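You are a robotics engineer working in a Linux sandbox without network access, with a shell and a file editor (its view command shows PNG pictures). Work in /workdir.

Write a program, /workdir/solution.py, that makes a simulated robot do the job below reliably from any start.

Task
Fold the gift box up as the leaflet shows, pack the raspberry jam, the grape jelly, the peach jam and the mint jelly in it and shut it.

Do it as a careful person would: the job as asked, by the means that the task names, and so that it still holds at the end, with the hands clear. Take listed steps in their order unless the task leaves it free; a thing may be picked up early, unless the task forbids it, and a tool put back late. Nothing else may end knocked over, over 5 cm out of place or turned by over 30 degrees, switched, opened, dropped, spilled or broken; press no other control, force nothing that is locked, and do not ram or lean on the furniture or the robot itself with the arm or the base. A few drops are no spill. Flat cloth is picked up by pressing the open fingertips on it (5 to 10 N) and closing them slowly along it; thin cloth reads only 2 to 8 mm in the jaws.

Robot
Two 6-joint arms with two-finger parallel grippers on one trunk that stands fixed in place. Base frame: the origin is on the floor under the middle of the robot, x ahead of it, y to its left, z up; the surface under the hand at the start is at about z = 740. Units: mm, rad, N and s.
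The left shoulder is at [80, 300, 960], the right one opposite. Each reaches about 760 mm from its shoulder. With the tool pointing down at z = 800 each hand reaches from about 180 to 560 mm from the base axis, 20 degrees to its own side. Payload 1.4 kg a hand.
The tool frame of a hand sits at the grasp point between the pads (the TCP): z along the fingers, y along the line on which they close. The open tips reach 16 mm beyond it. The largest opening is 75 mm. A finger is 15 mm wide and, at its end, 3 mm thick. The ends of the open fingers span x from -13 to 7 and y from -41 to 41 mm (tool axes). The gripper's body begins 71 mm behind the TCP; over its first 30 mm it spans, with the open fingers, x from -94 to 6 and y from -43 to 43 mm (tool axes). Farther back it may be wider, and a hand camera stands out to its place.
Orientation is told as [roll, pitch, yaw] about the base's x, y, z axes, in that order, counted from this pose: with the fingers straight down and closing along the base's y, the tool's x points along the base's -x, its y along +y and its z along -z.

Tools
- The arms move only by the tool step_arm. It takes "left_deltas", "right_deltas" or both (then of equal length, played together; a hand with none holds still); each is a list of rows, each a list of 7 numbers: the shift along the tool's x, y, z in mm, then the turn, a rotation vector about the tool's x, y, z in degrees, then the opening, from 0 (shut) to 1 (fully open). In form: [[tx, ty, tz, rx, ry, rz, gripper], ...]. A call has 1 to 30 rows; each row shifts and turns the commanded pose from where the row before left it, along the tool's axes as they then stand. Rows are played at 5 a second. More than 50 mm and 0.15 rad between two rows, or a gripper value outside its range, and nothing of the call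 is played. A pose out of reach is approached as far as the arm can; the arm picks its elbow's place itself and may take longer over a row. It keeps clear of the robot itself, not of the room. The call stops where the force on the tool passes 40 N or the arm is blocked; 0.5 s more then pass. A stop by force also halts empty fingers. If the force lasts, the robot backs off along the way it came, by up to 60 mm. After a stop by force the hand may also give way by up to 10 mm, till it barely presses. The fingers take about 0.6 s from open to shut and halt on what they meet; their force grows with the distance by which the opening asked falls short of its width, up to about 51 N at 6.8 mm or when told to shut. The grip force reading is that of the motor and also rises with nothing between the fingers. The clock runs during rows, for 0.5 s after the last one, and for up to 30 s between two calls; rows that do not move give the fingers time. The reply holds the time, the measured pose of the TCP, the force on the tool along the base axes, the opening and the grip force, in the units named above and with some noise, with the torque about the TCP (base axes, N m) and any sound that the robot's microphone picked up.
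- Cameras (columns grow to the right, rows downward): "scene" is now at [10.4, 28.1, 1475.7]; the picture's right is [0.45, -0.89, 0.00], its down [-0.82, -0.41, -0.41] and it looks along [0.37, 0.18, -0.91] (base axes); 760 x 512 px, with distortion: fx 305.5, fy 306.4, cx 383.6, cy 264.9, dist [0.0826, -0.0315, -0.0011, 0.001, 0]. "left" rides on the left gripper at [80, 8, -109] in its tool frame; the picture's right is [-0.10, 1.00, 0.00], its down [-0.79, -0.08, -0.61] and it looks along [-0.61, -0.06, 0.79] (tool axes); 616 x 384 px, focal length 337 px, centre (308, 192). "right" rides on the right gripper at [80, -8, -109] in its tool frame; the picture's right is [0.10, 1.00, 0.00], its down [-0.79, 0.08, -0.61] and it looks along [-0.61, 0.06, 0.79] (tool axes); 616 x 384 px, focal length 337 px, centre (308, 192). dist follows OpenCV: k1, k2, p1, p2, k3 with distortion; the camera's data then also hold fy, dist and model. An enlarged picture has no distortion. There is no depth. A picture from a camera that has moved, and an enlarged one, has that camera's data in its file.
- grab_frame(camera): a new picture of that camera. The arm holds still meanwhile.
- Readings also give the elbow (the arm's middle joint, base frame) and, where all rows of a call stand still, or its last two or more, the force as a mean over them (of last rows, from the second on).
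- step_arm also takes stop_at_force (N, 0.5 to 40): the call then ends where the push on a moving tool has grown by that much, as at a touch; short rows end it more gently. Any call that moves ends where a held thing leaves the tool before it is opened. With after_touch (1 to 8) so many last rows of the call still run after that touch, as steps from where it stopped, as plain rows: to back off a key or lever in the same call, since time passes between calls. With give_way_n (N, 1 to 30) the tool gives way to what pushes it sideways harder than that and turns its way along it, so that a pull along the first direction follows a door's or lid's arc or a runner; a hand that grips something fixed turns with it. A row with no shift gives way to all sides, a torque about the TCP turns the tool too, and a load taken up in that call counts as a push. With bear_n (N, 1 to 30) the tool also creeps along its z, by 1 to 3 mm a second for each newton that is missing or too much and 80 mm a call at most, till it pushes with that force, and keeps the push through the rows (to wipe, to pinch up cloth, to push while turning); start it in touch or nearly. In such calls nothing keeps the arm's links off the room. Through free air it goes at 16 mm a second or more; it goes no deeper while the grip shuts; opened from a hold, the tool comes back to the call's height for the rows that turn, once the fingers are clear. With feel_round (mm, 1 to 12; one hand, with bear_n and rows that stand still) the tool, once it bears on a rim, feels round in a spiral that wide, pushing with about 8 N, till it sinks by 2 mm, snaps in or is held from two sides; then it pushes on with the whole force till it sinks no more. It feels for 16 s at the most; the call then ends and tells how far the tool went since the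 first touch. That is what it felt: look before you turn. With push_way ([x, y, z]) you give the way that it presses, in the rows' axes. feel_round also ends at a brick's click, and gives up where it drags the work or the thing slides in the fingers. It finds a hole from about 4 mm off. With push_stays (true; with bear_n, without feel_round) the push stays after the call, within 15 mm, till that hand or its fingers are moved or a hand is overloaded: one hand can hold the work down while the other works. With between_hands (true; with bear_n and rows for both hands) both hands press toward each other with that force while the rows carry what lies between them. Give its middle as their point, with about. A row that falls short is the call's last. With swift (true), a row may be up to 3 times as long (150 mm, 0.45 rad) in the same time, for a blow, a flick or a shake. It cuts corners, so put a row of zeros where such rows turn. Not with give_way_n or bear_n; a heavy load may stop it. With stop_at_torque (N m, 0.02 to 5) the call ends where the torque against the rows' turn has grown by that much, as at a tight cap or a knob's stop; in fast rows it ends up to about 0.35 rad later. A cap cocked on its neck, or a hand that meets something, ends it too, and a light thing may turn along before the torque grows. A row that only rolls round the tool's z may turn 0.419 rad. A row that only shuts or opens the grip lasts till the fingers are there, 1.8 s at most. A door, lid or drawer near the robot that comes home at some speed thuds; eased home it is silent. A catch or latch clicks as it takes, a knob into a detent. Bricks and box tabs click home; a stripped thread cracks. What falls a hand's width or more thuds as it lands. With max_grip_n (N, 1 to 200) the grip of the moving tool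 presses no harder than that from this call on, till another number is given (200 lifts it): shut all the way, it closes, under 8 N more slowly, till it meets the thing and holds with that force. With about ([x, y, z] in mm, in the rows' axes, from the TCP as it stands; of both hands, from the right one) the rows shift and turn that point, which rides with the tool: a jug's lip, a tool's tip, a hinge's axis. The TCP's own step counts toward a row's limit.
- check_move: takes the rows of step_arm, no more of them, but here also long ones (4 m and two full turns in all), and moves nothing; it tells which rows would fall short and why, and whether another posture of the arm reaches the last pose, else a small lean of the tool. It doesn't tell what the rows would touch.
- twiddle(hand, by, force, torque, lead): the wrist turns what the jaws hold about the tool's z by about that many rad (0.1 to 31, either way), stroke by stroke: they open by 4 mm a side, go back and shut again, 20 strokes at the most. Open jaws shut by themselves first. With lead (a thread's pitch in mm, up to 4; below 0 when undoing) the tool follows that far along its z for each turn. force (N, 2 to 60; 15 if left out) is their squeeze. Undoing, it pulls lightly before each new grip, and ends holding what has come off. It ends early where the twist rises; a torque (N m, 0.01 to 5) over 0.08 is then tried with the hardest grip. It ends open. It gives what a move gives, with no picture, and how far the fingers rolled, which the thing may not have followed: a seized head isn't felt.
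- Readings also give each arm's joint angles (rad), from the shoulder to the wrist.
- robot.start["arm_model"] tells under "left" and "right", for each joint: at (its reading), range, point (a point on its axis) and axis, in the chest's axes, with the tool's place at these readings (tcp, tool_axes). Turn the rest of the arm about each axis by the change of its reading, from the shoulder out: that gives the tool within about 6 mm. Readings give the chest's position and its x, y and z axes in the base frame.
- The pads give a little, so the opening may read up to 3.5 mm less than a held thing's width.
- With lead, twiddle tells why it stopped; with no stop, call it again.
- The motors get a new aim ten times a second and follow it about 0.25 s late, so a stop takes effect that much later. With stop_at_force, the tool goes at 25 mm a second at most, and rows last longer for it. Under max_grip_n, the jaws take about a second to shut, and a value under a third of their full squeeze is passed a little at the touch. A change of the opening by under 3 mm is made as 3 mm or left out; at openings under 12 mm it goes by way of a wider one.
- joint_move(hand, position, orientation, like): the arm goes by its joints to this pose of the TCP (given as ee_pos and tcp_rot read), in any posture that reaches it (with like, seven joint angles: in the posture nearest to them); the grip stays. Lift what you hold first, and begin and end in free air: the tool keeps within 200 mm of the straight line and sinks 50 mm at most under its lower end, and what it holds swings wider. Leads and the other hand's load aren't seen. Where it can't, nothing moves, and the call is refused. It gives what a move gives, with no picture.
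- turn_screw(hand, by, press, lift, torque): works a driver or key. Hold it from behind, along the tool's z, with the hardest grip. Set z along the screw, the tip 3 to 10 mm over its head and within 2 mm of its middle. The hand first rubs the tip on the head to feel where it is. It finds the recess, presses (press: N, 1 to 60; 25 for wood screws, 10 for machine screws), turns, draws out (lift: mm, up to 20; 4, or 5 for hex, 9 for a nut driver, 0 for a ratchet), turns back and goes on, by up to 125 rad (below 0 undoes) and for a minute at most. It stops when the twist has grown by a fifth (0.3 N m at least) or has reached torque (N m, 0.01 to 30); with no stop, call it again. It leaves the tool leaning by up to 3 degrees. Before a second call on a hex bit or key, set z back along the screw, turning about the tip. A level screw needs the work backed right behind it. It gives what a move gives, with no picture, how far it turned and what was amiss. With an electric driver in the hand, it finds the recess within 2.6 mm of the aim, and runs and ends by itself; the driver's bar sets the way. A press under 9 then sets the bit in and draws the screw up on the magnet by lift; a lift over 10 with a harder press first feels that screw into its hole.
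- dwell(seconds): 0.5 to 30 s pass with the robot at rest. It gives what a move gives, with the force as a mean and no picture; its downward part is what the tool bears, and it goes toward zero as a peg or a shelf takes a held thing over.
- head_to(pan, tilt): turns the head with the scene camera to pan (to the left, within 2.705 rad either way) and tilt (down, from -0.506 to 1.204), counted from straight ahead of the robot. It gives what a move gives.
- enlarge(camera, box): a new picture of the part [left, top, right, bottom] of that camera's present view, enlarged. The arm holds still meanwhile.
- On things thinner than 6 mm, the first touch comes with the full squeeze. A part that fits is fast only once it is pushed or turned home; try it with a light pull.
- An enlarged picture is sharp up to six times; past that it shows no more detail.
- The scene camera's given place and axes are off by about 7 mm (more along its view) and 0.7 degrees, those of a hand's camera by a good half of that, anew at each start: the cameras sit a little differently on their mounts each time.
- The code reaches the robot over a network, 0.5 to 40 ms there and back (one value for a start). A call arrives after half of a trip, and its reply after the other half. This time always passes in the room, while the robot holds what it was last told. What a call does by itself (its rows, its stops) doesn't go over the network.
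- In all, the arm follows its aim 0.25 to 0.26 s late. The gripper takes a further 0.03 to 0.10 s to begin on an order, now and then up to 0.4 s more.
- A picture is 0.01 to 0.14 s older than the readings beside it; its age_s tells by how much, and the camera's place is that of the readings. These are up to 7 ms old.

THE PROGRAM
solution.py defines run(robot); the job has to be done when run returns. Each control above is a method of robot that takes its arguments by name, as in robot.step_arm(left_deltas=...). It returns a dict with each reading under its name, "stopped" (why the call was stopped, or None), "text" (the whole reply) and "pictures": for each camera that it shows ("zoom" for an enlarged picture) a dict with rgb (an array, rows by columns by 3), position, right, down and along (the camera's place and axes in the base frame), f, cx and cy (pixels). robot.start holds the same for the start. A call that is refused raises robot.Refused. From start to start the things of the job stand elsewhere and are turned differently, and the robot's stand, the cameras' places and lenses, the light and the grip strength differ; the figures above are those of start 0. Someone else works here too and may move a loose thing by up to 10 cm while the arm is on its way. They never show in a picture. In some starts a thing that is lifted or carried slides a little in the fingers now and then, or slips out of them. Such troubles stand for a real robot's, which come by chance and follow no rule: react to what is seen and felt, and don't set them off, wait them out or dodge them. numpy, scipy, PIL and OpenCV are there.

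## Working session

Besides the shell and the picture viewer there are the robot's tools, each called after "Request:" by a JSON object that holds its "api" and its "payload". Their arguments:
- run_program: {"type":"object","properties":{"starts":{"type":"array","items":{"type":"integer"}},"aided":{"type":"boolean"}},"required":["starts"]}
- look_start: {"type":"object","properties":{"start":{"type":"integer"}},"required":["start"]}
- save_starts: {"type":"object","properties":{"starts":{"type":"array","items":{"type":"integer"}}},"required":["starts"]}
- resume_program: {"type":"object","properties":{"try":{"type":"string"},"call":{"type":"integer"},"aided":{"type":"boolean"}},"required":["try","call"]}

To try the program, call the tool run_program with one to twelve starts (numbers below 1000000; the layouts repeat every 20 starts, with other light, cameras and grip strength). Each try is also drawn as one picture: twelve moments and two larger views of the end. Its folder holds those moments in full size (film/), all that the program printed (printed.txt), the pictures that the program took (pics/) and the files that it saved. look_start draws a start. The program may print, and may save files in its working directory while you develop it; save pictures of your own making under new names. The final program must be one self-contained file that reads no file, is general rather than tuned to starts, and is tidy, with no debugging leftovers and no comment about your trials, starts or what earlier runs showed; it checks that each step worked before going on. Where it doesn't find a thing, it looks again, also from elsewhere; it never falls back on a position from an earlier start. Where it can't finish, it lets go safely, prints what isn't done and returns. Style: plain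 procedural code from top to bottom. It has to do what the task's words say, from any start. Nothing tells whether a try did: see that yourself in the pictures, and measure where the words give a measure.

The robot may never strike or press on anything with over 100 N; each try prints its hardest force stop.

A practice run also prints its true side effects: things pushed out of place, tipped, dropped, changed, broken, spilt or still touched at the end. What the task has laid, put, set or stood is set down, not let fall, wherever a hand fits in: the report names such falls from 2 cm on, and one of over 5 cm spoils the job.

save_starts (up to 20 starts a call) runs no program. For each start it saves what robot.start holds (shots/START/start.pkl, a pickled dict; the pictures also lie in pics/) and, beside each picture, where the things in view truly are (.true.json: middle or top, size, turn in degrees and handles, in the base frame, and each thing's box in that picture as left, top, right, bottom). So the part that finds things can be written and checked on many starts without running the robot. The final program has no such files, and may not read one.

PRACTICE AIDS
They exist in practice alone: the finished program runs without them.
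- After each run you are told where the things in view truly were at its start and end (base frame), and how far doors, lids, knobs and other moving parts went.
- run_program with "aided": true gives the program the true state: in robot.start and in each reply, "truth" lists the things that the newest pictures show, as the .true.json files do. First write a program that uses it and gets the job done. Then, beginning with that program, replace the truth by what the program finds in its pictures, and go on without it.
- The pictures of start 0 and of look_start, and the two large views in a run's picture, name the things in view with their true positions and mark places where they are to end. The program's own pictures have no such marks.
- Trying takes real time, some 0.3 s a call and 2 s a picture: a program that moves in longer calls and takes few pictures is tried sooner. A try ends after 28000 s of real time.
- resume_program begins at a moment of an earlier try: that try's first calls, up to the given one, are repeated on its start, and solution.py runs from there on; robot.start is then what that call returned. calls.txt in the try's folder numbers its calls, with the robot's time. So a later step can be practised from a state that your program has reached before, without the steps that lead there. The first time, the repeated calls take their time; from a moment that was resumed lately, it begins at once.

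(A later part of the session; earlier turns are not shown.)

```bash
cd /workdir && cat dev/c_1way.py dev/c_2jars.py
```

```text
# ---------------------------------------------------------------- ways through free air

# The hand as balls (x, y, z, radius in the tool's frame); a finger's y counts from its pad.
HAND_BALLS = np.array([[-20, 20, -72, 30], [-20, -20, -72, 30], [-68, 20, -72, 30], [-68, -20, -72, 30],
                       [-44, 0, -115, 34], [-44, 0, -160, 40], [80, 0, -120, 28], [30, 0, -126, 14]], float)
FINGER_BALLS = np.array([[0, 1, 10, 8], [-6, 3, -6, 13], [-14, 5, -24, 20], [-22, 9, -46, 26], [-62, 10, -52, 24]], float)
HAND_CORNERS = np.array([[x, side * y, z] for side in (1, -1) for x, y, z in (
    (0, 41, 16), (6, 63, -71), (-72, 63, -71), (84, 8, -109))], float)
PLATE_FRONT, PLATE_SIDE, PLATE_TOP = 162.0, 385.0, 864.0
SHOULDER_ROOM = 115.0
MARGIN = 22.0
DETOURS = [None, (0, 0), (50, 0), (0, 90), (110, 0), (50, 90), (180, 0), (110, 90), (0, 180), (110, 180)]


def arm_balls(hand, frame, gap, joints):
    """Middles and radii of balls that cover the hand, the wrist and the forearm."""
    tool, points, axes = chain(S.arms[hand], joints)
    finger = FINGER_BALLS + [0, gap / 2, 0, 0]
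    balls = np.vstack([HAND_BALLS, finger, finger * [1, -1, 1, 1]])
    limb = [points[4] - 40 * axes[4], points[4], *np.linspace(points[3], points[2], 6)]
    return (np.vstack([carry(frame, balls[:, :3]), carry(frame @ inverse(tool), limb)]),
            np.r_[balls[:, 3], 38, 40, [44] * 6])


def obstacles(but=None):
    """Points on the leaflet, on the box and on the jars that stand outside it, but for one."""
    points = [[0, 0, 0], S.leaflet]
    if S.box is not None:
        points.append(box_points())
    points += [circle(JAR_WIDTH / 2, 12) + [x, y, TABLE + z]
               for name, (x, y) in S.jars.items() if name != but for z in (20, JAR_HEIGHT)]
    return np.vstack(points)


def trunk_room(hand, joints):
    """How far the hand is from its own shoulder and from the plate that the arms stand on, as the robot itself reckons it."""
    tool, points, _ = chain(S.arms[hand], joints)
    corners = carry(tool, HAND_CORNERS)
    plate = np.max([corners[:, 0] - PLATE_FRONT, np.abs(corners[:, 1]) - PLATE_SIDE, corners[:, 2] - PLATE_TOP], axis=0)
    return min(plate.min(), np.linalg.norm(corners - points[1], axis=1).min() - SHOULDER_ROOM)


def ease(hand, joints):
    """How far (rad) the arm is from its limits, its elbow from straight or folded up, and its hand from the trunk."""
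    limits = S.arms[hand].limits
    return min(*(joints - limits[:, 0]), *(limits[:, 1] - joints), joints[2] - 0.35, 2.5 - joints[2], trunk_room(hand, joints) / 150)


def reach(hand, frame):
    """The joints for a pose, and their ease, which is negative where the arm can't get there."""
    joints, miss = joints_for(S.arms[hand], frame, S.arms[hand].zero * [0, 1, 1, 1, 1, 0])
    return joints, ease(hand, joints) - miss / 10


def detour(hand, target, way):
    """Poses to the target, a row apart: straight, or by way of points that lie higher and farther out."""
    arm = S.arms[hand]
    start, end = arm.aim[:3, 3], target[:3, 3]
    final = reach(hand, target)[0]
    shares = np.linspace(0, 1, 13)[:, None]
    axes = [true_pose(arm, joints)[:3, :3] for joints in arm.joints + shares * (final - arm.joints)]
    axes[0], axes[-1] = arm.aim[:3, :3], target[:3, :3]
    places = start + shares * (end - start)
    if way is not None:
        places = places + [0, SIDE[hand] * way[1], 0]
        places[:, 2] = max(start[2], end[2]) + way[0]
    fine = [arm.aim] + [pose(*pair) for pair in zip(axes, places)] + [target]
    lengths = np.cumsum([0] + [max(np.divide(apart(a, b), (42, 7.5))) + 1e-9 for a, b in zip(fine, fine[1:])])
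    marks = np.interp(np.linspace(0, lengths[-1], int(lengths[-1]) + 2)[1:-1], lengths, np.arange(len(fine)))
    return [between(fine[int(mark)], fine[int(mark) + 1], mark % 1) for mark in marks] + [target]


def swing(hand, target, gap, things):
    """Rows along the shortest of a few ways that keeps clear of the things, or else along the clearest."""
    arm, best = S.arms[hand], (np.inf, None)
    for way in DETOURS:
        frames, joints, cost = detour(hand, target, way), arm.joints, 0.0
        for frame in frames[:-1]:
            joints, miss = joints_for(arm, frame, joints)
            middles, radii = arm_balls(hand, frame, max(gap, arm.gap), joints)
            if arm.load:
                middles, radii = np.vstack([middles, carry(frame, TIP)]), np.r_[radii, 36]
            room = np.minimum(things.query(middles)[0], middles[:, 2] - TABLE) - radii
            cost += max(MARGIN - room.min(), 0) ** 2 + 20 * max(miss - 1, 0) + 2000 * max(-ease(hand, joints), 0)
        best = min(best, (cost + 8 * len(frames), frames), key=lambda pair: pair[0])
        if cost < 30:
            break
    if best[0] - 8 * len(best[1]) > 400: log("tight way", hand, best[0], len(best[1]))  # dev
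    return [(frame, gap, np.zeros(6)) for frame in best[1]]


def fly(targets, gap=None):
    """Take hands through free air to their targets {hand: pose}."""
    paths = {}
    for hand, target in targets.items():
        points = [obstacles()]
        if other(hand) not in targets:
            middles, radii = arm_balls(other(hand), tool_now(other(hand)), FULL_GAP, read_joints(other(hand)))
            points += [middles + radii[:, None] * way for way in np.vstack([np.eye(3), -np.eye(3)])]
        paths[hand] = swing(hand, target, S.arms[hand].gap if gap is None else gap, cKDTree(np.vstack(points)))
    play(paths)
    for hand in targets:
        if apart(S.arms[hand].sent, read_pose(hand))[0] > 4:
            take_stock(hand)
            go(hand, targets[hand])


def put_back(hand):
    """Lower the jar that a hand still holds onto the place where it was taken from."""
    here, grip = tool_now(hand, True), S.arms[hand].taken_from
    go(hand, here, to(raised(here, max(TABLE + 120 - here[2, 3], 0)), pace=12))
    fly({hand: raised(grip, 60)})
    go(hand, to(raised(grip, 6), pace=15), to(raised(grip, -2), pace=4))


def way_out(hand, here):
    """A pose back along the fingers or, where the arm can't get there, more upward."""
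    ways = [raised(backed(here, back), up) for back, up in ((70, 0), (45, 25), (20, 50), (0, 60))]
    return max(ways, key=lambda frame: min(reach(hand, frame)[1], 0))


def let_go():
    """Stand jars down, drop all pushes, open the hands a little, draw them back along their fingers and park them."""
    for hand, arm in S.arms.items():
        if arm.load and gap_now(hand) > 30:
            with suppress(Trouble):
                put_back(hand)
        arm.load = None
    low = {hand: tool_now(hand, True) for hand in HANDS if tool_now(hand)[2, 3] < TABLE + 205}
    for stage in range(3 if low else 0):
        stations = {hand: (to(here), to(gap=min(gap_now(hand) + 20, FULL_GAP)), to(way_out(hand, here), pace=12))[stage]
                    for hand, here in low.items()}
        with suppress(Trouble):
            play({hand: line(hand, [station, to()]) for hand, station in stations.items()}, **({"max_grip_n": 200} if stage == 2 else {}))
    for hand in HANDS:
        with suppress(Trouble):
            park(hand)


# ---------------------------------------------------------------- handling the jars

PACK_LEAN = 40
JAR_SQUEEZE = 25
# For each jar in turn: where along the box it is lowered in, and where it is then set down.
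SLOTS = [(58, 75), (8, 27), (-40, -18), (-71, -68)]
# What the blank and the hands need of the table (x from, x to, y from, y to) round the flat and the standing box.
FLAT_ROOM = [(-170, 285, -215, 215), (-85, 135, -305, 320), (125, 315, -305, 0)]
STANDING_ROOM = [(-200, 188, -300, 300), (-200, 116, -435, 435)]


def jar_grip(place, yaw, lean, height=29):
    """The pose that holds a jar at a place of the table, with the fingertips that high."""
    axes = tool_axes(0, 0, lean)
    return flat_pose(place[0], place[1], yaw) @ pose(axes, [lean / 10, 0, height] - axes @ TIP)


def nearer_hand(place):
    return "left" if place[1] > 0 else "right"


def easiest(hand, name, choices):
    """Of these sets of poses that hold a jar, the one with the most ease and room."""
    things = cKDTree(obstacles(but=name))

    def merit(grip):
        joints, margin = reach(hand, grip)
        middles, radii = arm_balls(hand, grip, FULL_GAP, joints)
        room = (things.query(middles)[0] - radii).min()
        return min(margin, reach(hand, raised(grip, 60))[1], room / 60, 0.4) - 0.001 * abs(yaw_of(grip @ pose(DOWN)))

    return max(choices, key=lambda grips: min(merit(grip) for grip in grips))


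def sight_jar(hand, name):
    """Check a jar's place with the hand's camera. Returns how far it stands from where it was thought to be.

    From low down a lid's ring can be lost in glare, so right at that place its label alone will do.
    """
    before, picture = S.jars[name], hand_picture(hand)
    labels = [tuple(place[:2]) for place in spot_discs(picture, before, 50) if np.linalg.norm(place[:2] - before) < 14]
    seen = spot_lids(picture, before, 150).get(name, labels[0] if labels else None)
    log("sight", name[0], v3(before), v3(seen) if seen else None)
    if seen is None:
        raise Trouble("the " + name + " isn't where it was")
    S.jars[name] = seen
    return np.subtract(seen, before)


def take_jar(hand, name, grip):
    go(hand, to(raised(grip, -2), pace=10))
    go(hand, to(gap=0), max_grip_n=JAR_SQUEEZE)
    st(hand, "jar")
    if not 36 < gap_now(hand) < 62:
        raise Trouble("the " + name + " isn't in the hand")
    S.jars.pop(name, None)
    S.arms[hand].load, S.arms[hand].taken_from = name, grip


def pick_jar(hand, name, leans, *goals):
    """Go to a standing jar, keeping it in sight, and take hold of it in a grip that also suits the goals. Returns the grip."""
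    for _ in range(4):
        grip = easiest(hand, name, [[jar_grip(place, yaw, lean) for place in (S.jars[name], *goals)]
                                    for yaw in range(-90, 91, 15) for lean in leans])[0]
        fly({hand: raised(backed(grip, 30), 40)}, FULL_GAP)
        shift = sight_jar(hand, name)
        if np.linalg.norm(shift) > 15:
            continue
        grip = pose(place=[*shift, 0]) @ grip
        go(hand, to(raised(backed(grip, 15), 18), pace=15))
        shift = sight_jar(hand, name)
        if np.linalg.norm(shift) < 6:
            grip = pose(place=[*shift, 0]) @ grip
            take_jar(hand, name, grip)
            return grip
        go(hand, raised(grip, 60))
    raise Trouble("the " + name + " doesn't stay in place")


def release_jar(hand, gap):
    if gap_now(hand) < 30:
        raise Trouble("the " + S.arms[hand].load + " slipped out of the hand")
    S.arms[hand].load = None
    go(hand, to(gap=gap), to(), max_grip_n=200)


def set_down(hand, grip):
    """Lower the jar in a hand to the table, let go of it and rise."""
    name = S.arms[hand].load
    go(hand, to(raised(grip, 6), pace=15), to(raised(grip, -2), pace=4))
    release_jar(hand, FULL_GAP)
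    S.jars[name] = tuple(carry(grip, TIP)[:2])
    go(hand, to(raised(grip, 30), pace=12), raised(grip, 70))


def in_the_way(places, flat_goal):
    """Which of these places the blank or the hands will need."""
    points = np.c_[places, np.full(len(places), TABLE)]
    needed = np.zeros(len(points), bool)
    for frame, zones in ((flat_goal, FLAT_ROOM), (standing_goal(), STANDING_ROOM)):
        x, y, _ = carry(inverse(frame), points).T
        for x0, x1, y0, y1 in zones:
            needed |= (x0 < x) & (x < x1) & (y0 < y) & (y < y1)
    blank = np.vstack([panel.grid for panel in PANELS.values()])
    swept = np.vstack([carry(between(S.box, flat_goal, share), blank) for share in np.linspace(0, 1, 12)])
    return needed | (cKDTree(swept).query(points)[0] < JAR_WIDTH / 2 + 14)


def free_place(hand, name, start, flat_goal):
    """The nearest place of bare table where this jar is out of the way, and whether it can go there at table height."""
    others = np.array([place for each, place in S.jars.items() if each != name] + [(0, 0)])
    places = np.array([(x, SIDE[hand] * y) for x in range(300, 621, 10) for y in range(220, 521, 10)], float)
    rings = np.c_[places, np.full(len(places), TABLE)][:, None] + np.vstack([circle(20, 8), circle(42, 16)])
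    bare = sample(redness(S.wide), project(S.wide, S.wide["at"], rings)) < -0.04
    usable = (bare | (np.linalg.norm(rings[..., :2] - start, axis=2) < 65)).all(1)
    for shift in circle(12, 6):
        usable &= ~in_the_way(places + shift[:2], flat_goal)
    usable &= cKDTree(others).query(places)[0] > 90
    usable &= cKDTree(np.vstack([S.leaflet, [0, 0, 0]])[:, :2]).query(places)[0] > 80
    ways = start + np.linspace(0.15, 1, 18)[:, None, None] * (places - start)
    clear = cKDTree(others).query(ways)[0].min(0) > 62
    costs = np.linalg.norm(places - start, axis=1) + 150 * ~clear + 0.6 * np.abs(places[:, 0] - 500)
    if not usable.any():
        raise Trouble("there is no room to stand the " + name + " aside")
    best = np.where(usable, costs, np.inf).argmin()
    return tuple(places[best]), clear[best]


def jars_in_the_way(flat_goal):
    names = sorted(S.jars, key=lambda name: -np.hypot(S.jars[name][0] - 300, S.jars[name][1]))
    return [name for name in names if in_the_way([S.jars[name]], flat_goal)[0]]


def stand_aside(name, flat_goal):
    place, hand = S.jars[name], nearer_hand(S.jars[name])
    park(other(hand))
    goal, clear = free_place(hand, name, place, flat_goal)
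    log("aside", name[0], v3(S.jars[name]), v3(goal), clear)
    grip = pick_jar(hand, name, (0, 20, 40), goal)
    middle = carry(grip, TIP)
    there = pose(place=[*(goal - middle[:2]), 0]) @ grip
    height = 10 if clear and np.linalg.norm(middle[:2] - place) < 20 else 58
    go(hand, to(raised(grip, height), pace=15), to(raised(there, height), pace=20))
    set_down(hand, there)


def stand_up(flat_goal):
    """Turn the jar that lies on its side upright. If no slanting grip gets at it, it is only laid down crosswise."""
    name, hand, (*place, heading) = missing_jars()[0], nearer_hand(S.lying), S.lying
    S.jars[name] = tuple(place)
    goal = free_place(hand, name, place, flat_goal)[0]
    x, y = goal - S.arms[hand].points[0, :2]
    upright = [[jar_grip(place, heading + flip, lean, 17), jar_grip(goal, yaw, end, 17)]
               for flip, lean, end in ((180, 50, -40), (0, -40, 50)) for yaw in range(-150, 151, 15)]
    crosswise = [[jar_grip(place, heading + flip, 0, 16), jar_grip(goal, np.degrees(np.arctan2(y, x)) + yaw, 0, 16)]
                 for flip in (0, 180) for yaw in (-90, 90)]
    upright = [grips for grips in upright if min(reach(hand, raised(grip, up))[1] for grip in grips for up in (0, 60)) > 0.08]
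    grip, there = easiest(hand, name, upright or crosswise)
    log("stand up", v3(S.lying), v3(goal), len(upright))
    fly({hand: raised(backed(grip, 30), 40)}, FULL_GAP)
    del S.jars[name]
    seen = spot_lying(hand_picture(hand), place, 70)
    log("seen", seen and v3(seen))
    if seen is None:
        raise Trouble("the " + name + " doesn't lie where it did")
    grip = flat_pose(*seen) @ inverse(flat_pose(*S.lying)) @ grip
    go(hand, to(raised(backed(grip, 15), 25), pace=15))
    take_jar(hand, name, grip)
    go(hand, to(raised(grip, 45), pace=15))
    fly({hand: raised(there, 45)})
    set_down(hand, there)


def pack_jar(name):
    lower, y = SLOTS[len(S.packed)]
    hand, axes = nearer_hand(S.jars[name]), tool_axes(0, 0, PACK_LEAN)
    grip = pick_jar(hand, name, [PACK_LEAN])
    go(hand, to(raised(grip, 60), pace=20))
    fly({hand: at(axes, (-30, lower, 112))})
    go(hand, at(axes, (-6, lower, 108)), at(axes, (6, lower, 76)), to(at(axes, (12, lower, 37)), pace=12))
    go(hand, to(at(axes, (12, y, 36)), pace=8), to(at(axes, (12, y, 30)), pace=4))
    st(hand, "set")
    release_jar(hand, 47)
    S.packed.append(name)
    go(hand, to(at(axes, (6, y, 60)), pace=12), at(axes, (-20, y, 100)))


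def inside_picture():
    return scene_picture(carry(S.box, [[x, y, 45] for x in (-70, 70) for y in (-150, 150)]))


def check_packed():
    """The jar that went in last counts as packed only if it stands upright in its slot."""
    if S.packed:
        slot = carry(S.box, [8, SLOTS[len(S.packed) - 1][1], 0])[:2]
        discs = spot_discs(inside_picture(), slot, 60, TABLE + CARD + JAR_HEIGHT)
        log("packed", [name[0] for name in S.packed], [v3(carry(inverse(S.box), disc)[:2]) for disc in discs])
        if not any(np.linalg.norm(disc[:2] - slot) < 26 for disc in discs):
            S.packed.pop()


def spot_astray():
    """Where in the box, beside the packed jars, there is something that isn't card."""
    picture = inside_picture()
    last = SLOTS[len(S.packed) - 1][1] - 28 if S.packed else 108
    points = np.array([(x, y, 34) for x in range(-26, 35, 2) for y in range(-108, last, 2)])
    red, blue = tints_of(colours_at(picture, carry(S.box, points))).T
    points = points[(red < 0.05) | (red > 0.42) | (blue > -0.2), :2]
    near = np.abs(points[:, None, 1] - points[:, 1]) < 22
    log("astray", near.sum(1).max(initial=0))
    if near.sum(1).max(initial=0) < 60:
        return None
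    points = points[near[near.sum(1).argmax()]]
    return np.clip(np.percentile(points, [4, 96], axis=0).mean(0), [-17, -90], [17, 90])


def take_out(name):
    """Lift a jar that isn't in its slot out of the box, however it lies, and put it on the table."""
    place = spot_astray()
    if place is None:
        raise Trouble("the " + name + " isn't to be seen")
    x, y = place
    hand, lean = nearer_hand(place), np.interp(x, [-17, 12], [15, 40])
    axes, start = tool_axes(0, 0, lean), carry(S.box, [x, y, 0])[:2]
    goal = free_place(hand, name, start, S.box)[0]
    there = easiest(hand, name, [[jar_grip(goal, yaw, lean, 20)] for yaw in range(-90, 91, 15)])[0]
    over, grip = at(axes, (x / 2 - 8, y, 104)), at(axes, (x + lean / 10, y, 20 + CARD))
    log("take out", v3(place))
    fly({hand: over}, 62)
    go(hand, to(at(axes, (x, y, 60)), pace=15))
    take_jar(hand, name, grip)
    go(hand, to(at(axes, (x / 2 + 3, y, 60)), pace=10), to(over, pace=15))
    fly({hand: raised(there, 50)})
    set_down(hand, there)
```

```bash
cd /workdir && cat dev/c_7main.py dev/b_wthings.py dev/c_0box.py
```

```text
# ---------------------------------------------------------------- the job

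def achieve(what, done, action, check, tries=3):
    """Act and look at the result till it is as it should be."""
    for attempt in range(tries + 1):
        if done():
            return
        if attempt == tries:
            raise Trouble("couldn't " + what)
        log("=====", what, attempt)
        try:
            action()
            park(*HANDS)
        except Trouble as reason:
            log("TROUBLE", str(reason)[:120])
            let_go()
        check()
        save_state(what.replace(" ", "_") + str(attempt))


def placed(goal, distance, angle):
    return max(apart(S.box, goal) / np.array([distance, angle])) < 1


def within(name, low, high):
    return low < S.angles.get(name, 0) < high


def centre_box():
    goal = standing_goal()
    achieve("slide the box into reach", lambda: placed(goal, 13, 4), lambda: slide_box(goal), look)


def make_room():
    calibrate(VIEWS[:5])
    goal = flat_goal()

    def clear_table():
        if S.lying:
            stand_up(goal)
        else:
            for name in jars_in_the_way(goal):
                stand_aside(name, goal)

    find_jars()
    achieve("stand the jars aside", lambda: not (S.lying or jars_in_the_way(goal)), clear_table, find_jars, 7)
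    find_blank()
    achieve("slide the blank into reach", lambda: placed(goal, 18, 4.5) and room_astride(S.box) > 6,
            lambda: drag_blank(goal), find_blank, 4)
    calibrate(VIEWS)
    save_state("cal")


def raise_walls():
    achieve("raise the front wall", lambda: within("front", 62, 105), fold_front_wall, lambda: look("front"), 9)
    goal = flat_goal()
    achieve("slide the blank straight", lambda: placed(goal, 18, 4), lambda: slide_box(goal), look)
    achieve("raise the back wall", lambda: within("back", 62, 105), fold_back_wall, lambda: look("back"))


def turn_ears_in():
    for hand in HANDS[::-1]:
        centre_box()
        achieve("turn the " + hand + " ears in", lambda: not open_ears(hand), lambda: fold_ears(hand),
                lambda: look(hand + " front ear", hand + " back ear"))


def lock_side(hand):
    parts = [hand + " outer", hand + " top", hand + " inner"]

    def stands():
        return within(parts[0], 80, 100)

    def roll_and_press():
        if not stands() or "click" not in S.heard:
            centre_box()
            roll_side(hand)
            look(*parts)
        if stands():
            press_rim(hand)

    S.heard = ""
    achieve("lock the " + hand + " side wall", lambda: stands() and "click" in S.heard, roll_and_press, lambda: look(*parts), 4)


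def roll_sides():
    for hand in HANDS[::-1]:
        lock_side(hand)
    S.locked = dict.fromkeys(["front"] + [hand + part for hand in HANDS for part in (" front ear", " outer")], 90)
    centre_box()
    achieve("set the back wall upright", lambda: within("back", 85, 95), lock_back_wall, lambda: look("back"))
    S.locked.update(dict.fromkeys(["back", "left back ear", "right back ear"], 90))


def pack_jars():
    def pack_next():
        name = next(name for name in FLAVOURS if name not in S.packed)
        if S.lying:
            stand_up(S.box)
        elif name in S.jars:
            centre_box()
            pack_jar(name)
        else:
            take_out(name)

    def check():
        look()
        check_packed()
        find_jars()

    find_jars()
    achieve("pack all the jars", lambda: len(S.packed) == len(FLAVOURS), pack_next, check, 16)


def bend_flaps():
    for hand in HANDS:
        centre_box()
        achieve("bend the " + hand + " wing", lambda: within(hand + " wing", 82, 110), lambda: fold_wing(hand),
                lambda: look(hand + " wing"))
    centre_box()
    achieve("bend the tuck flap", lambda: within("tuck", 40, 110), fold_tuck, lambda: look("tuck"))


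def shut_box():
    centre_box()
    achieve("shut the lid", lambda: within("lid", 87, 140) and within("tuck", 78, 130), shut_lid, look_at_lid)


STEPS = [("find the box and the jars", survey), ("make room to work", make_room), ("raise the front and back walls", raise_walls),
         ("turn the ears in", turn_ears_in), ("roll the side walls over", roll_sides), ("pack the jars", pack_jars),
         ("bend the lid's flaps", bend_flaps), ("shut the lid", shut_box)]


def work_through(steps):
    for index, (_, step) in enumerate(steps):
        try:
            step()
        except (Trouble, S.robot.Refused) as reason:
            let_go()
            print("Stopped:", reason)
            print("Not done:", "; ".join(name for name, _ in steps[index:]))
            return
    print("The box is folded, packed and shut.")


# ---------------------------------------------------------------- the jars and the leaflet in pictures

JAR_HEIGHT = 42.0
JAR_WIDTH = 43.0
# The colour of the ring on each jar's lid, as a share of its label's white.
FLAVOURS = {"raspberry jam": (0.57, 0.17, 0.15), "grape jelly": (0.28, 0.15, 0.17),
            "peach jam": (0.89, 0.58, 0.25), "mint jelly": (0.34, 0.52, 0.23)}


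def circle(radius, count=24):
    angles = np.linspace(0, 2 * np.pi, count, endpoint=False)
    return np.reshape(radius, (-1, 1)) * np.c_[np.cos(angles), np.sin(angles), np.zeros(count)]


def colours_at(picture, points):
    pixels = project(picture, picture["at"], points)
    return np.stack([sample(picture["rgb"][..., k].astype(np.float32), pixels) for k in range(3)], -1)


def in_box(place):
    x, y, _ = carry(inverse(S.box), [*place, TABLE])
    return "back" in S.locked and abs(x) < 45 and abs(y) < 125


def read_lid(picture, place):
    """The middle of a lid near this place and its ring's colour, or None: a white label in a ring in a gold rim."""
    white = np.percentile(colours_at(picture, place + circle(11)), 75, axis=0) + 1
    radii = np.arange(19.5, 10, -0.25)
    pale = colours_at(picture, place + np.array([circle(radius) for radius in radii]))[..., 2] > 0.6 * white[2]
    edge = radii[(pale[:-4] & pale[2:-2] & pale[4:]).argmax(0)]
    edge = np.where(np.abs(edge - np.median(edge)) < 2.5, edge, np.median(edge))
    ring, *rims = (colours_at(picture, place + circle(edge + beyond)) / white for beyond in (1.8, 3.3, 4.5))
    golden = np.mean(np.any([(rim[:, 0] > rim[:, 2] + 0.1) & (rim[:, 1] > rim[:, 2] + 0.03) for rim in rims], axis=0))
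    if VERBOSE: log("lid", place[:2], "gold %.2f edge %.1f" % (golden, np.median(edge)), (100 * np.median(ring, axis=0)).round(), white)  # dev
    if golden < 0.65 or np.mean(ring[:, 2] < 0.55) < 0.8 or not 12.5 < np.median(edge) < 17.5:
        return None
    return tuple((place + 2 * circle(edge).mean(0))[:2]), np.median(ring, axis=0)


def spot_discs(picture, middle, size, height=TABLE + JAR_HEIGHT):
    """The places of pale discs as large as a lid's label, within a square of the table."""
    xs, ys = (np.arange(centre - size, centre + size, 1.0) for centre in middle)
    view = from_above(picture, picture["rgb"].min(2).astype(np.float32), xs, ys, height)
    view = cv2.morphologyEx(view, cv2.MORPH_CLOSE, cv2.getStructuringElement(cv2.MORPH_ELLIPSE, (5, 5)))
    radius = np.hypot(*np.mgrid[-21:22, -21:22])
    model = np.where(radius < 21, np.clip(15.3 - radius, 0, 1) - 0.5, 0).astype(np.float32)
    score = cv2.GaussianBlur(cv2.matchTemplate(view, model, cv2.TM_CCOEFF_NORMED), (0, 0), 0.7)
    peaks = np.argwhere((score > 0.55) & (score == cv2.dilate(score, np.ones((25, 25), np.uint8))) & (view[21:-21, 21:-21] > 20))
    return [np.array([xs[row + 21], ys[column + 21], height]) for row, column in peaks]


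def spot_lids(picture, *square):
    """The jars that stand within a square of the table, as {flavour: (x, y)}."""
    lids = [lid for lid in (read_lid(picture, place) for place in spot_discs(picture, *square)) if lid]
    costs = np.array([[np.linalg.norm(ring - colour) for colour in FLAVOURS.values()] for _, ring in lids]).reshape(-1, 4)
    return {list(FLAVOURS)[flavour]: lids[lid][0] for lid, flavour in zip(*linear_sum_assignment(costs))}


def lying_match(picture, gold, strange, jar):
    """How well a jar on its side (x, y, z, heading of its lid) explains a picture: a gold band at one end of a body."""
    axis = rot_z(jar[3])[:, 0]
    across = unit(np.cross(picture["at"][:3, 3] - jar[:3], axis))
    facing = np.cross(axis, across)

    def mean(image, alongs, radius=JAR_WIDTH / 2, angles=(-1.1, -0.7, -0.25, 0.25, 0.7, 1.1)):
        points = [jar[:3] + along * axis + radius * (np.cos(angle) * facing + np.sin(angle) * across)
                  for along in alongs for angle in angles]
        return sample(image, project(picture, picture["at"], points)).mean()

    return (mean(gold, (13, 16, 19)) - 0.6 * mean(gold, (-6, 8, 24)) + 0.6 * mean(strange, (-12, -6, 0, 6), 17)
            - 0.3 * mean(strange, (-10, 0, 16), 26, (-1.57, 1.57)))


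def tints_of(rgb):
    """The logarithms of red and of blue over green."""
    return np.log((rgb[..., ::2] + 4) / (rgb[..., 1:2] + 4))


def spot_lying(picture, middle, size):
    """A jar on its side on the green table, within a square of it, as (x, y, heading of its lid), or None."""
    tints = tints_of(cv2.GaussianBlur(picture["rgb"].astype(np.float32), (0, 0), 0.5))
    gold = np.clip((-tints[..., 1] - 0.42) / 0.2, 0, 1) * np.clip((0.3 - np.abs(tints[..., 0] - 0.12)) / 0.1, 0, 1)
    xs, ys = (np.arange(centre - size, centre + size, 2.0) for centre in middle)
    view = cv2.GaussianBlur(from_above(picture, gold, xs, ys, TABLE + 36), (0, 0), 2.5)
    best = (0.85, None)
    for row, column in np.argwhere((view > 0.15) & (view == cv2.dilate(view, np.ones((15, 15), np.uint8)))):
        spot = np.array([xs[row], ys[column], TABLE + JAR_WIDTH / 2])
        ground = np.median(tints_of(colours_at(picture, spot + circle(55))), axis=0)
        if ground[0] > -0.1 or any(np.linalg.norm(spot[:2] - place) < 32 for place in S.jars.values()):
            continue
        strange = np.clip((np.linalg.norm(tints - ground, axis=2) - 0.08) / 0.12, 0, 1).astype(np.float32)
        merit = partial(lying_match, picture, gold, strange)
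        seeds = sorted((np.r_[spot - 16 * rot_z(heading)[:, 0], heading] for heading in range(0, 360, 15)), key=merit)
        for seed in seeds[-3:]:
            jar = climb(merit, seed, np.diag([1, 1, 0, 3.0])[[0, 1, 3]], (4, 2, 1))
            if VERBOSE: log("lying?", jar, "%.2f" % merit(jar))  # dev
            best = max(best, (merit(jar), tuple(jar[[0, 1, 3]])), key=lambda pair: pair[0])
    return best[1]


def missing_jars():
    return [name for name in FLAVOURS if name not in S.jars and name not in S.packed]


def find_jars():
    """Look for the jars that aren't packed yet; if one is missing, also with the head turned and the hands elsewhere."""
    S.jars, S.lying = {}, None
    for pan in (0.0, 0.45, -0.45):
        if pan:
            fly({hand: pose(DOWN, [300, 270 * SIDE[hand], 980]) for hand in HANDS}, FULL_GAP)
            turn_head(pan)
        pictures = {side: scene_picture([[x, side * y, TABLE + 40] for x in (170, 740) for y in (-40, 640)]) for side in (1, -1)}
        for side, picture in pictures.items():
            for name, place in spot_lids(picture, (450, side * 330), 400).items():
                if name not in S.packed and not in_box(place):
                    S.jars.setdefault(name, place)
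        for side, picture in pictures.items():
            if missing_jars() and not S.lying:
                S.lying = spot_lying(picture, (450, side * 330), 400)
        if S.lying or not missing_jars():
            break
    if pan:
        park(*HANDS)
        turn_head(0.0)
    log("jars", {name[0]: v3(place) for name, place in S.jars.items()}, S.lying and v3(S.lying))


def spot_leaflet(picture):
    """Points on the leaflet, which leans back on its stand behind the blank; none if it isn't seen."""
    xs, ys = np.arange(S.box[0, 3] + 200, S.box[0, 3] + 480, 3.0), np.arange(-520, 700, 3.0)
    rgb = from_above(picture, picture["rgb"], xs, ys, TABLE + 3).astype(np.float32)
    pale = rgb.min(2) > np.maximum(0.75 * rgb.max(2), 0.62 * np.percentile(rgb.min(2), 97))
    _, labels, stats, _ = cv2.connectedComponentsWithStats(cv2.morphologyEx(np.uint8(pale), cv2.MORPH_CLOSE, np.ones((3, 3))))
    green = from_above(picture, redness(picture), xs, ys, TABLE) < -0.08
    sheet = (stats[labels, cv2.CC_STAT_AREA] > 600) & (labels > 0)
    rows = sheet.argmax(0)
    columns = np.nonzero((rows > 4) & green[rows - 4, np.arange(len(ys))])[0]
    foot, best = np.c_[xs[rows[columns]], ys[columns]], np.zeros((0, 2))
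    for slope in np.arange(-0.35, 0.36, 0.02):
        offsets = foot[:, 0] - slope * foot[:, 1]
        agree = (np.abs(offsets[:, None] - offsets) < 4) & (np.abs(foot[:, 1:] - foot[:, 1]) < 430)
        if len(foot) and agree.sum(1).max() > len(best):
            best = foot[agree[agree.sum(1).argmax()]]
    if len(best) < 40:
        return np.zeros((0, 3))
    slope, offset = np.polyfit(best[:, 1], best[:, 0], 1)
    low, high = np.percentile(best[:, 1], [1, 99])
    return np.array([[offset + slope * y + 0.5 * up, y - slope * 0.5 * up, TABLE + 0.86 * up]
                     for y in np.arange(min(low, high - 430), max(high, low + 430) + 1, 15) for up in range(0, 305, 15)])


# ---------------------------------------------------------------- the box

def mirrored(half):
    return half + [(x, -y) for x, y in half[::-1]]


def spread_over(outline, step=12):
    """Points on the flat blank along an outline and inside it."""
    corners = np.array(outline, np.float32)
    xs, ys = (np.arange(low + step / 2, high, step) for low, high in zip(corners.min(0), corners.max(0)))
    inside = [(x, y) for x in xs for y in ys if cv2.pointPolygonTest(corners, (float(x), float(y)), False) > 0]
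    points = np.vstack([along_outline(corners, step)[0], corners, *inside])
    return np.c_[points, np.full(len(points), CARD / 2)]


def make_panels():
    """Each panel's parent, a point and the axis of its crease, and its outline on the flat blank."""
    notch = [(-95.8, 0.1), (-96.6, 4), (-98.8, 7.4), (-102.2, 9.7), (-106.2, 10.5)]
    corner = [(185.8, 108), (224, 108), (234, 105.5), (241, 99), (244.5, 90), (245, 84)]
    panels = {
        "floor": (None, (41.5, 0), (0, 1), mirrored([(-41.5, 123.3), (41.5, 123.3)])),
        "front": ("floor", (-41.5, 0), (0, 1), mirrored(notch + [(-106.2, 120), (-41.5, 120)])),
        "back": ("floor", (41.5, 0), (0, -1), mirrored([(41.5, 120), (106.2, 120)])),
        "lid": ("back", (106.2, 0), (0, -1), mirrored([(106.2, 112), (185.8, 112)])),
        "tuck": ("lid", (185.8, 0), (0, -1), mirrored(corner))}
    ear = [(45, 120), (45, 154), (48.8, 157.5), (88.8, 157.5), (104, 132.5), (104.5, 120)]
    wing = [(109, 112), (109, 121.3), (112.5, 131), (120, 143.5), (131, 156), (142.5, 168.5), (160.5, 168.5), (180, 113.3),
            (180, 112)]
    inner = [(39.5, 195.1), (36.3, 258.3), (9, 258.3), (8, 261.3)]
    for hand, side in SIDE.items():
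        for name, parent, crease, outline in (
                ("front ear", "front", 120, [(-x, y) for x, y in ear]),
                ("back ear", "back", 120, ear),
                ("wing", "lid", 112, wing),
                ("outer", "floor", 123.3, [(-43.3, 123.3), (-43.3, 188.3), (43.3, 188.3), (43.3, 123.3)]),
                ("top", hand + " outer", 188.3, [(-39.5, 188.3), (-39.5, 195.1), (39.5, 195.1), (39.5, 188.3)]),
                ("inner", hand + " top", 195.1, inner + [(-x, y) for x, y in inner[::-1]])):
            panels[hand + " " + name] = (parent, (0, side * crease), (side, 0), [(x, side * y) for x, y in outline])
    return {name: SimpleNamespace(parent=parent, point=np.r_[point, CARD / 2], axis=np.r_[axis, 0.0],
                                  outline=np.array(outline, float), grid=spread_over(outline))
            for name, (parent, point, axis, outline) in panels.items()}


PANELS = make_panels()


def panel_frames(angles):
    """For each panel, the pose that takes its points from the flat blank to the box folded by these angles."""
    frames = {None: np.eye(4)}
    for name, panel in PANELS.items():
        axes = turn(panel.axis * np.radians(angles.get(name, 0)))
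        frames[name] = frames[panel.parent] @ pose(axes, panel.point - axes @ panel.point)
    return frames


def tool_axes(yaw=0, lean_y=0, lean_x=0):
    """Fingers down, turned by yaw, then leant so that the tips point toward the box's +y and +x by these angles."""
    return rot_x(lean_y) @ rot_y(-lean_x) @ rot_z(yaw) @ DOWN


def at(axes, place, point=TIP):
    """The pose with these axes that puts a point of the tool at a place, all in the box's frame."""
    return S.box @ pose(axes, np.asarray(place, float) - axes @ np.asarray(point, float))
```

Request:
{"api": "run_program", "payload": {"starts": [58,65,73,80,82,84,86,88,92,94,95,99], "aided": true}}

```text
start 58: the program ran to its end; ended at 830 s after 578 calls; force stops 1, the hardest at 41 N; side effects: none; picture: runs/065_start58/film.png
truly, at the start (base frame, mm): gift box middle [300.0, 162.0, 741.0], turned -91.0 degrees; raspberry jam middle [387.0, 352.0, 761.0], turned -160.0 degrees; gift box inside top [304.0, 162.0, 743.0], turned -91.0 degrees; grape jelly middle [511.0, 353.0, 761.0], turned 175.0 degrees; peach jam middle [490.0, -99.0, 761.0], turned 167.0 degrees; mint jelly middle [365.0, -235.0, 761.0], turned -36.0 degrees; gift box right wall top middle [299.0, -30.0, 741.0], turned to -0.0 degrees (shut 90.0, open 0.0); gift box right outer wall middle [299.0, 6.0, 741.0], turned to -0.0 degrees (shut 90.0, open 0.0); gift box right inner wall middle [298.0, -65.0, 741.0], turned to -0.0 degrees (shut 90.0, open 0.0); gift box right front ear middle [227.0, 25.0, 741.0], turned to -0.0 degrees (shut 90.0, open 0.0); gift box right back ear middle [371.0, 23.0, 741.0], turned to 0.0 degrees (shut 90.0, open 0.0); gift box left outer wall middle [302.0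, 318.0, 741.0], turned to -0.0 degrees (shut 90.0, open 0.0); gift box left front ear middle [230.0, 300.0, 741.0], turned to -0.0 degrees (shut 90.0, open 0.0); gift box left back ear middle [374.0, 299.0, 741.0], turned to 0.0 degrees (shut 90.0, open 0.0); gift box left wall top middle [302.0, 354.0, 741.0], turned to -0.0 degrees (shut 90.0, open 0.0); gift box right lid wing middle [444.0, 25.0, 741.0], turned to 0.0 degrees (shut 90.0, open 0.0)
truly, at the end (base frame, mm): gift box middle [394.0, -2.0, 741.0], turned -89.0 degrees; gift box left wall top middle [392.0, 118.0, 806.0], turned to 91.6 degrees (shut 90.0, open 0.0); gift box left front ear middle [368.0, 118.0, 772.0], turned to 89.3 degrees (shut 90.0, open 0.0); gift box left outer wall middle [392.0, 121.0, 774.0], turned to 89.6 degrees (shut 90.0, open 0.0); gift box right wall top middle [395.0, -122.0, 806.0], turned to 92.1 degrees (shut 90.0, open 0.0); gift box left inner wall middle [392.0, 114.0, 775.0], turned to 87.7 degrees (shut 90.0, open 0.0); gift box left lid wing middle [395.0, 109.0, 782.0], turned to 93.4 degrees (shut 90.0, open 0.0); gift box right front ear middle [371.0, -122.0, 772.0], turned to 89.3 degrees (shut 90.0, open 0.0); gift box right outer wall middle [395.0, -126.0, 774.0], turned to 89.6 degrees (shut 90.0, open 0.0); gift box right inner wall middle [395.0, -118.0, 775.0], turned to 87.3 degrees (shut 90.0, open 0.0); gift box right lid wing middle [398.0, -113.0, 782.0], turned to 92.5 degrees (shut 90.0, open 0.0)
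truly, parts that move: gift box right wall top turns from 90 (shut) to 0 (open) degrees: -0 at the start, -0 to 99.9 on the way, 92.1 at the end; gift box right outer wall turns from 90 (shut) to 0 (open) degrees: -0 at the start, -0.4 to 90.4 on the way, 89.6 at the end; gift box right inner wall turns from 90 (shut) to 0 (open) degrees: -0 at the start, -0 to 107.1 on the way, 87.3 at the end; gift box right front ear turns from 90 (shut) to 0 (open) degrees: -0 at the start, -0.1 to 144.7 on the way, 89.3 at the end; gift box right back ear turns from 90 (shut) to 0 (open) degrees: 0 at the start, -1.3 to 145.1 on the way, 89.3 at the end; gift box left outer wall turns from 90 (shut) to 0 (open) degrees: -0 at the start, -0 to 90.4 on the way, 89.6 at the end; gift box left front ear turns from 90 (shut) to 0 (open) degrees: -0 at the start, -0.2 to 149.9 on the way, 89.3 at the end; gift box left back ear turns from 90 (shut) to 0 (open) degrees: 0 at the start, -2.7 to 145.1 on the way, 89.3 at the end
The box is folded, packed and shut.

start 65: the program ran to its end; ended at 840 s after 595 calls; force stops 1, the hardest at 40 N; side effects: none; picture: runs/065_start65/film.png
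truly, at the start (base frame, mm): gift box middle [297.0, -25.0, 741.0], turned -98.0 degrees; raspberry jam middle [268.0, 458.0, 761.0], turned 55.0 degrees; gift box inside top [301.0, -25.0, 743.0], turned -98.0 degrees; grape jelly middle [505.0, 234.0, 761.0], turned -112.0 degrees; peach jam middle [289.0, -346.0, 761.0], turned -87.0 degrees; mint jelly middle [463.0, -201.0, 761.0], turned -110.0 degrees; gift box left inner wall middle [328.0, 200.0, 741.0], turned to -0.0 degrees (shut 90.0, open 0.0); gift box left wall top middle [323.0, 166.0, 741.0], turned to -0.0 degrees (shut 90.0, open 0.0); gift box right outer wall middle [276.0, -179.0, 741.0], turned to -0.0 degrees (shut 90.0, open 0.0); gift box right back ear middle [350.0, -171.0, 741.0], turned to 0.0 degrees (shut 90.0, open 0.0); gift box left outer wall middle [319.0, 130.0, 741.0], turned to -0.0 degrees (shut 90.0, open 0.0); gift box right wall top middle [271.0, -215.0, 741.0], turned to -0.0 degrees (shut 90.0, open 0.0); gift box right front ear middle [207.0, -151.0, 741.0], turned to -0.0 degrees (shut 90.0, open 0.0); gift box left back ear middle [388.0, 102.0, 741.0], turned to 0.0 degrees (shut 90.0, open 0.0); gift box back wall middle [371.0, -35.0, 741.0], turned to -0.0 degrees (shut 90.0, open 0.0); gift box left front ear middle [245.0, 122.0, 741.0], turned to -0.0 degrees (shut 90.0, open 0.0)
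truly, at the end (base frame, mm): gift box middle [397.0, 8.0, 741.0], turned -91.0 degrees; gift box left wall top middle [398.0, 128.0, 806.0], turned to 90.9 degrees (shut 90.0, open 0.0); gift box left front ear middle [374.0, 129.0, 772.0], turned to 89.3 degrees (shut 90.0, open 0.0); gift box left outer wall middle [398.0, 132.0, 774.0], turned to 89.6 degrees (shut 90.0, open 0.0); gift box right wall top middle [395.0, -112.0, 806.0], turned to 94.3 degrees (shut 90.0, open 0.0); gift box right front ear middle [371.0, -112.0, 772.0], turned to 89.3 degrees (shut 90.0, open 0.0); gift box left inner wall middle [398.0, 125.0, 775.0], turned to 88.5 degrees (shut 90.0, open 0.0); gift box left lid wing middle [401.0, 119.0, 782.0], turned to 92.7 degrees (shut 90.0, open 0.0); gift box right outer wall middle [395.0, -115.0, 774.0], turned to 89.6 degrees (shut 90.0, open 0.0); gift box right inner wall middle [395.0, -108.0, 774.0], turned to 85.1 degrees (shut 90.0, open 0.0); gift box right lid wing middle [398.0, -102.0, 782.0], turned to 94.3 degrees (shut 90.0, open 0.0)
truly, parts that move: gift box left inner wall turns from 90 (shut) to 0 (open) degrees: -0 at the start, -0 to 111.1 on the way, 88.5 at the end; gift box left wall top turns from 90 (shut) to 0 (open) degrees: -0 at the start, -0.2 to 99.9 on the way, 90.9 at the end; gift box right outer wall turns from 90 (shut) to 0 (open) degrees: -0 at the start, -0.1 to 90.4 on the way, 89.6 at the end; gift box right back ear turns from 90 (shut) to 0 (open) degrees: 0 at the start, -1.2 to 143.3 on the way, 89.3 at the end; gift box left outer wall turns from 90 (shut) to 0 (open) degrees: -0 at the start, -0 to 90.4 on the way, 89.6 at the end; gift box right wall top turns from 90 (shut) to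 0 (open) degrees: -0 at the start, -0 to 99.9 on the way, 94.3 at the end; gift box right front ear turns from 90 (shut) to 0 (open) degrees: -0 at the start, -0 to 146.8 on the way, 89.3 at the end; gift box left back ear turns from 90 (shut) to 0 (open) degrees: 0 at the start, -3.7 to 145.7 on the way, 89.3 at the end
The box is folded, packed and shut.

start 73: the program ran to its end; ended at 825 s after 585 calls; force stops 0; side effects: none; picture: runs/065_start73/film.png
truly, at the start (base frame, mm): gift box middle [396.0, 92.0, 741.0], turned -115.0 degrees; raspberry jam middle [596.0, 317.0, 761.0], turned -133.0 degrees; gift box inside top [400.0, 90.0, 743.0], turned -115.0 degrees; grape jelly middle [375.0, 348.0, 761.0], turned 108.0 degrees; peach jam middle [558.0, -246.0, 761.0], turned -161.0 degrees; mint jelly middle [532.0, -163.0, 761.0], turned -124.0 degrees; gift box right wall top middle [315.0, -82.0, 741.0], turned to -0.0 degrees (shut 90.0, open 0.0); gift box right inner wall middle [300.0, -113.0, 741.0], turned to -0.0 degrees (shut 90.0, open 0.0); gift box right outer wall middle [330.0, -49.0, 741.0], turned to -0.0 degrees (shut 90.0, open 0.0); gift box right back ear middle [403.0, -63.0, 741.0], turned to 0.0 degrees (shut 90.0, open 0.0); gift box right front ear middle [272.0, -2.0, 741.0], turned to -0.0 degrees (shut 90.0, open 0.0); gift box left front ear middle [389.0, 247.0, 741.0], turned to -0.0 degrees (shut 90.0, open 0.0); gift box front wall middle [329.0, 123.0, 741.0], turned to -0.0 degrees (shut 90.0, open 0.0); gift box right lid wing middle [470.0, -92.0, 741.0], turned to 0.0 degrees (shut 90.0, open 0.0); gift box left outer wall middle [462.0, 233.0, 741.0], turned to -0.0 degrees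 (shut 90.0, open 0.0); gift box left wall top middle [477.0, 266.0, 741.0], turned to -0.0 degrees (shut 90.0, open 0.0)
truly, at the end (base frame, mm): gift box middle [394.0, -4.0, 741.0], turned -91.0 degrees; gift box left wall top middle [396.0, 116.0, 806.0], turned to 93.4 degrees (shut 90.0, open 0.0); gift box left front ear middle [372.0, 117.0, 772.0], turned to 89.3 degrees (shut 90.0, open 0.0); gift box right wall top middle [391.0, -124.0, 806.0], turned to 93.8 degrees (shut 90.0, open 0.0); gift box left outer wall middle [396.0, 120.0, 774.0], turned to 89.6 degrees (shut 90.0, open 0.0); gift box right front ear middle [367.0, -123.0, 772.0], turned to 89.3 degrees (shut 90.0, open 0.0); gift box left inner wall middle [396.0, 113.0, 774.0], turned to 86.0 degrees (shut 90.0, open 0.0); gift box left lid wing middle [399.0, 107.0, 782.0], turned to 93.2 degrees (shut 90.0, open 0.0); gift box right outer wall middle [391.0, -127.0, 774.0], turned to 89.6 degrees (shut 90.0, open 0.0); gift box right inner wall middle [391.0, -120.0, 774.0], turned to 85.6 degrees (shut 90.0, open 0.0); gift box right lid wing middle [394.0, -115.0, 782.0], turned to 93.1 degrees (shut 90.0, open 0.0)
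truly, parts that move: gift box right wall top turns from 90 (shut) to 0 (open) degrees: -0 at the start, -0 to 100 on the way, 93.8 at the end; gift box right inner wall turns from 90 (shut) to 0 (open) degrees: -0 at the start, -0.1 to 106.5 on the way, 85.6 at the end; gift box right outer wall turns from 90 (shut) to 0 (open) degrees: -0 at the start, -0.1 to 90.4 on the way, 89.6 at the end; gift box right back ear turns from 90 (shut) to 0 (open) degrees: 0 at the start, -1.2 to 139.9 on the way, 89.3 at the end; gift box right front ear turns from 90 (shut) to 0 (open) degrees: -0 at the start, -0 to 144 on the way, 89.3 at the end; gift box left front ear turns from 90 (shut) to 0 (open) degrees: -0 at the start, -0.2 to 149.8 on the way, 89.3 at the end; gift box front wall turns from 90 (shut) to 0 (open) degrees: -0 at the start, -0 to 126.5 on the way, 89.2 at the end; gift box right lid wing turns from 90 (shut) to 0 (open) degrees: 0 at the start, 0 to 161.8 on the way, 93.1 at the end
The box is folded, packed and shut.

start 80: the program ran to its end; ended at 801 s after 556 calls; force stops 0; side effects: none; picture: runs/065_start80/film.png
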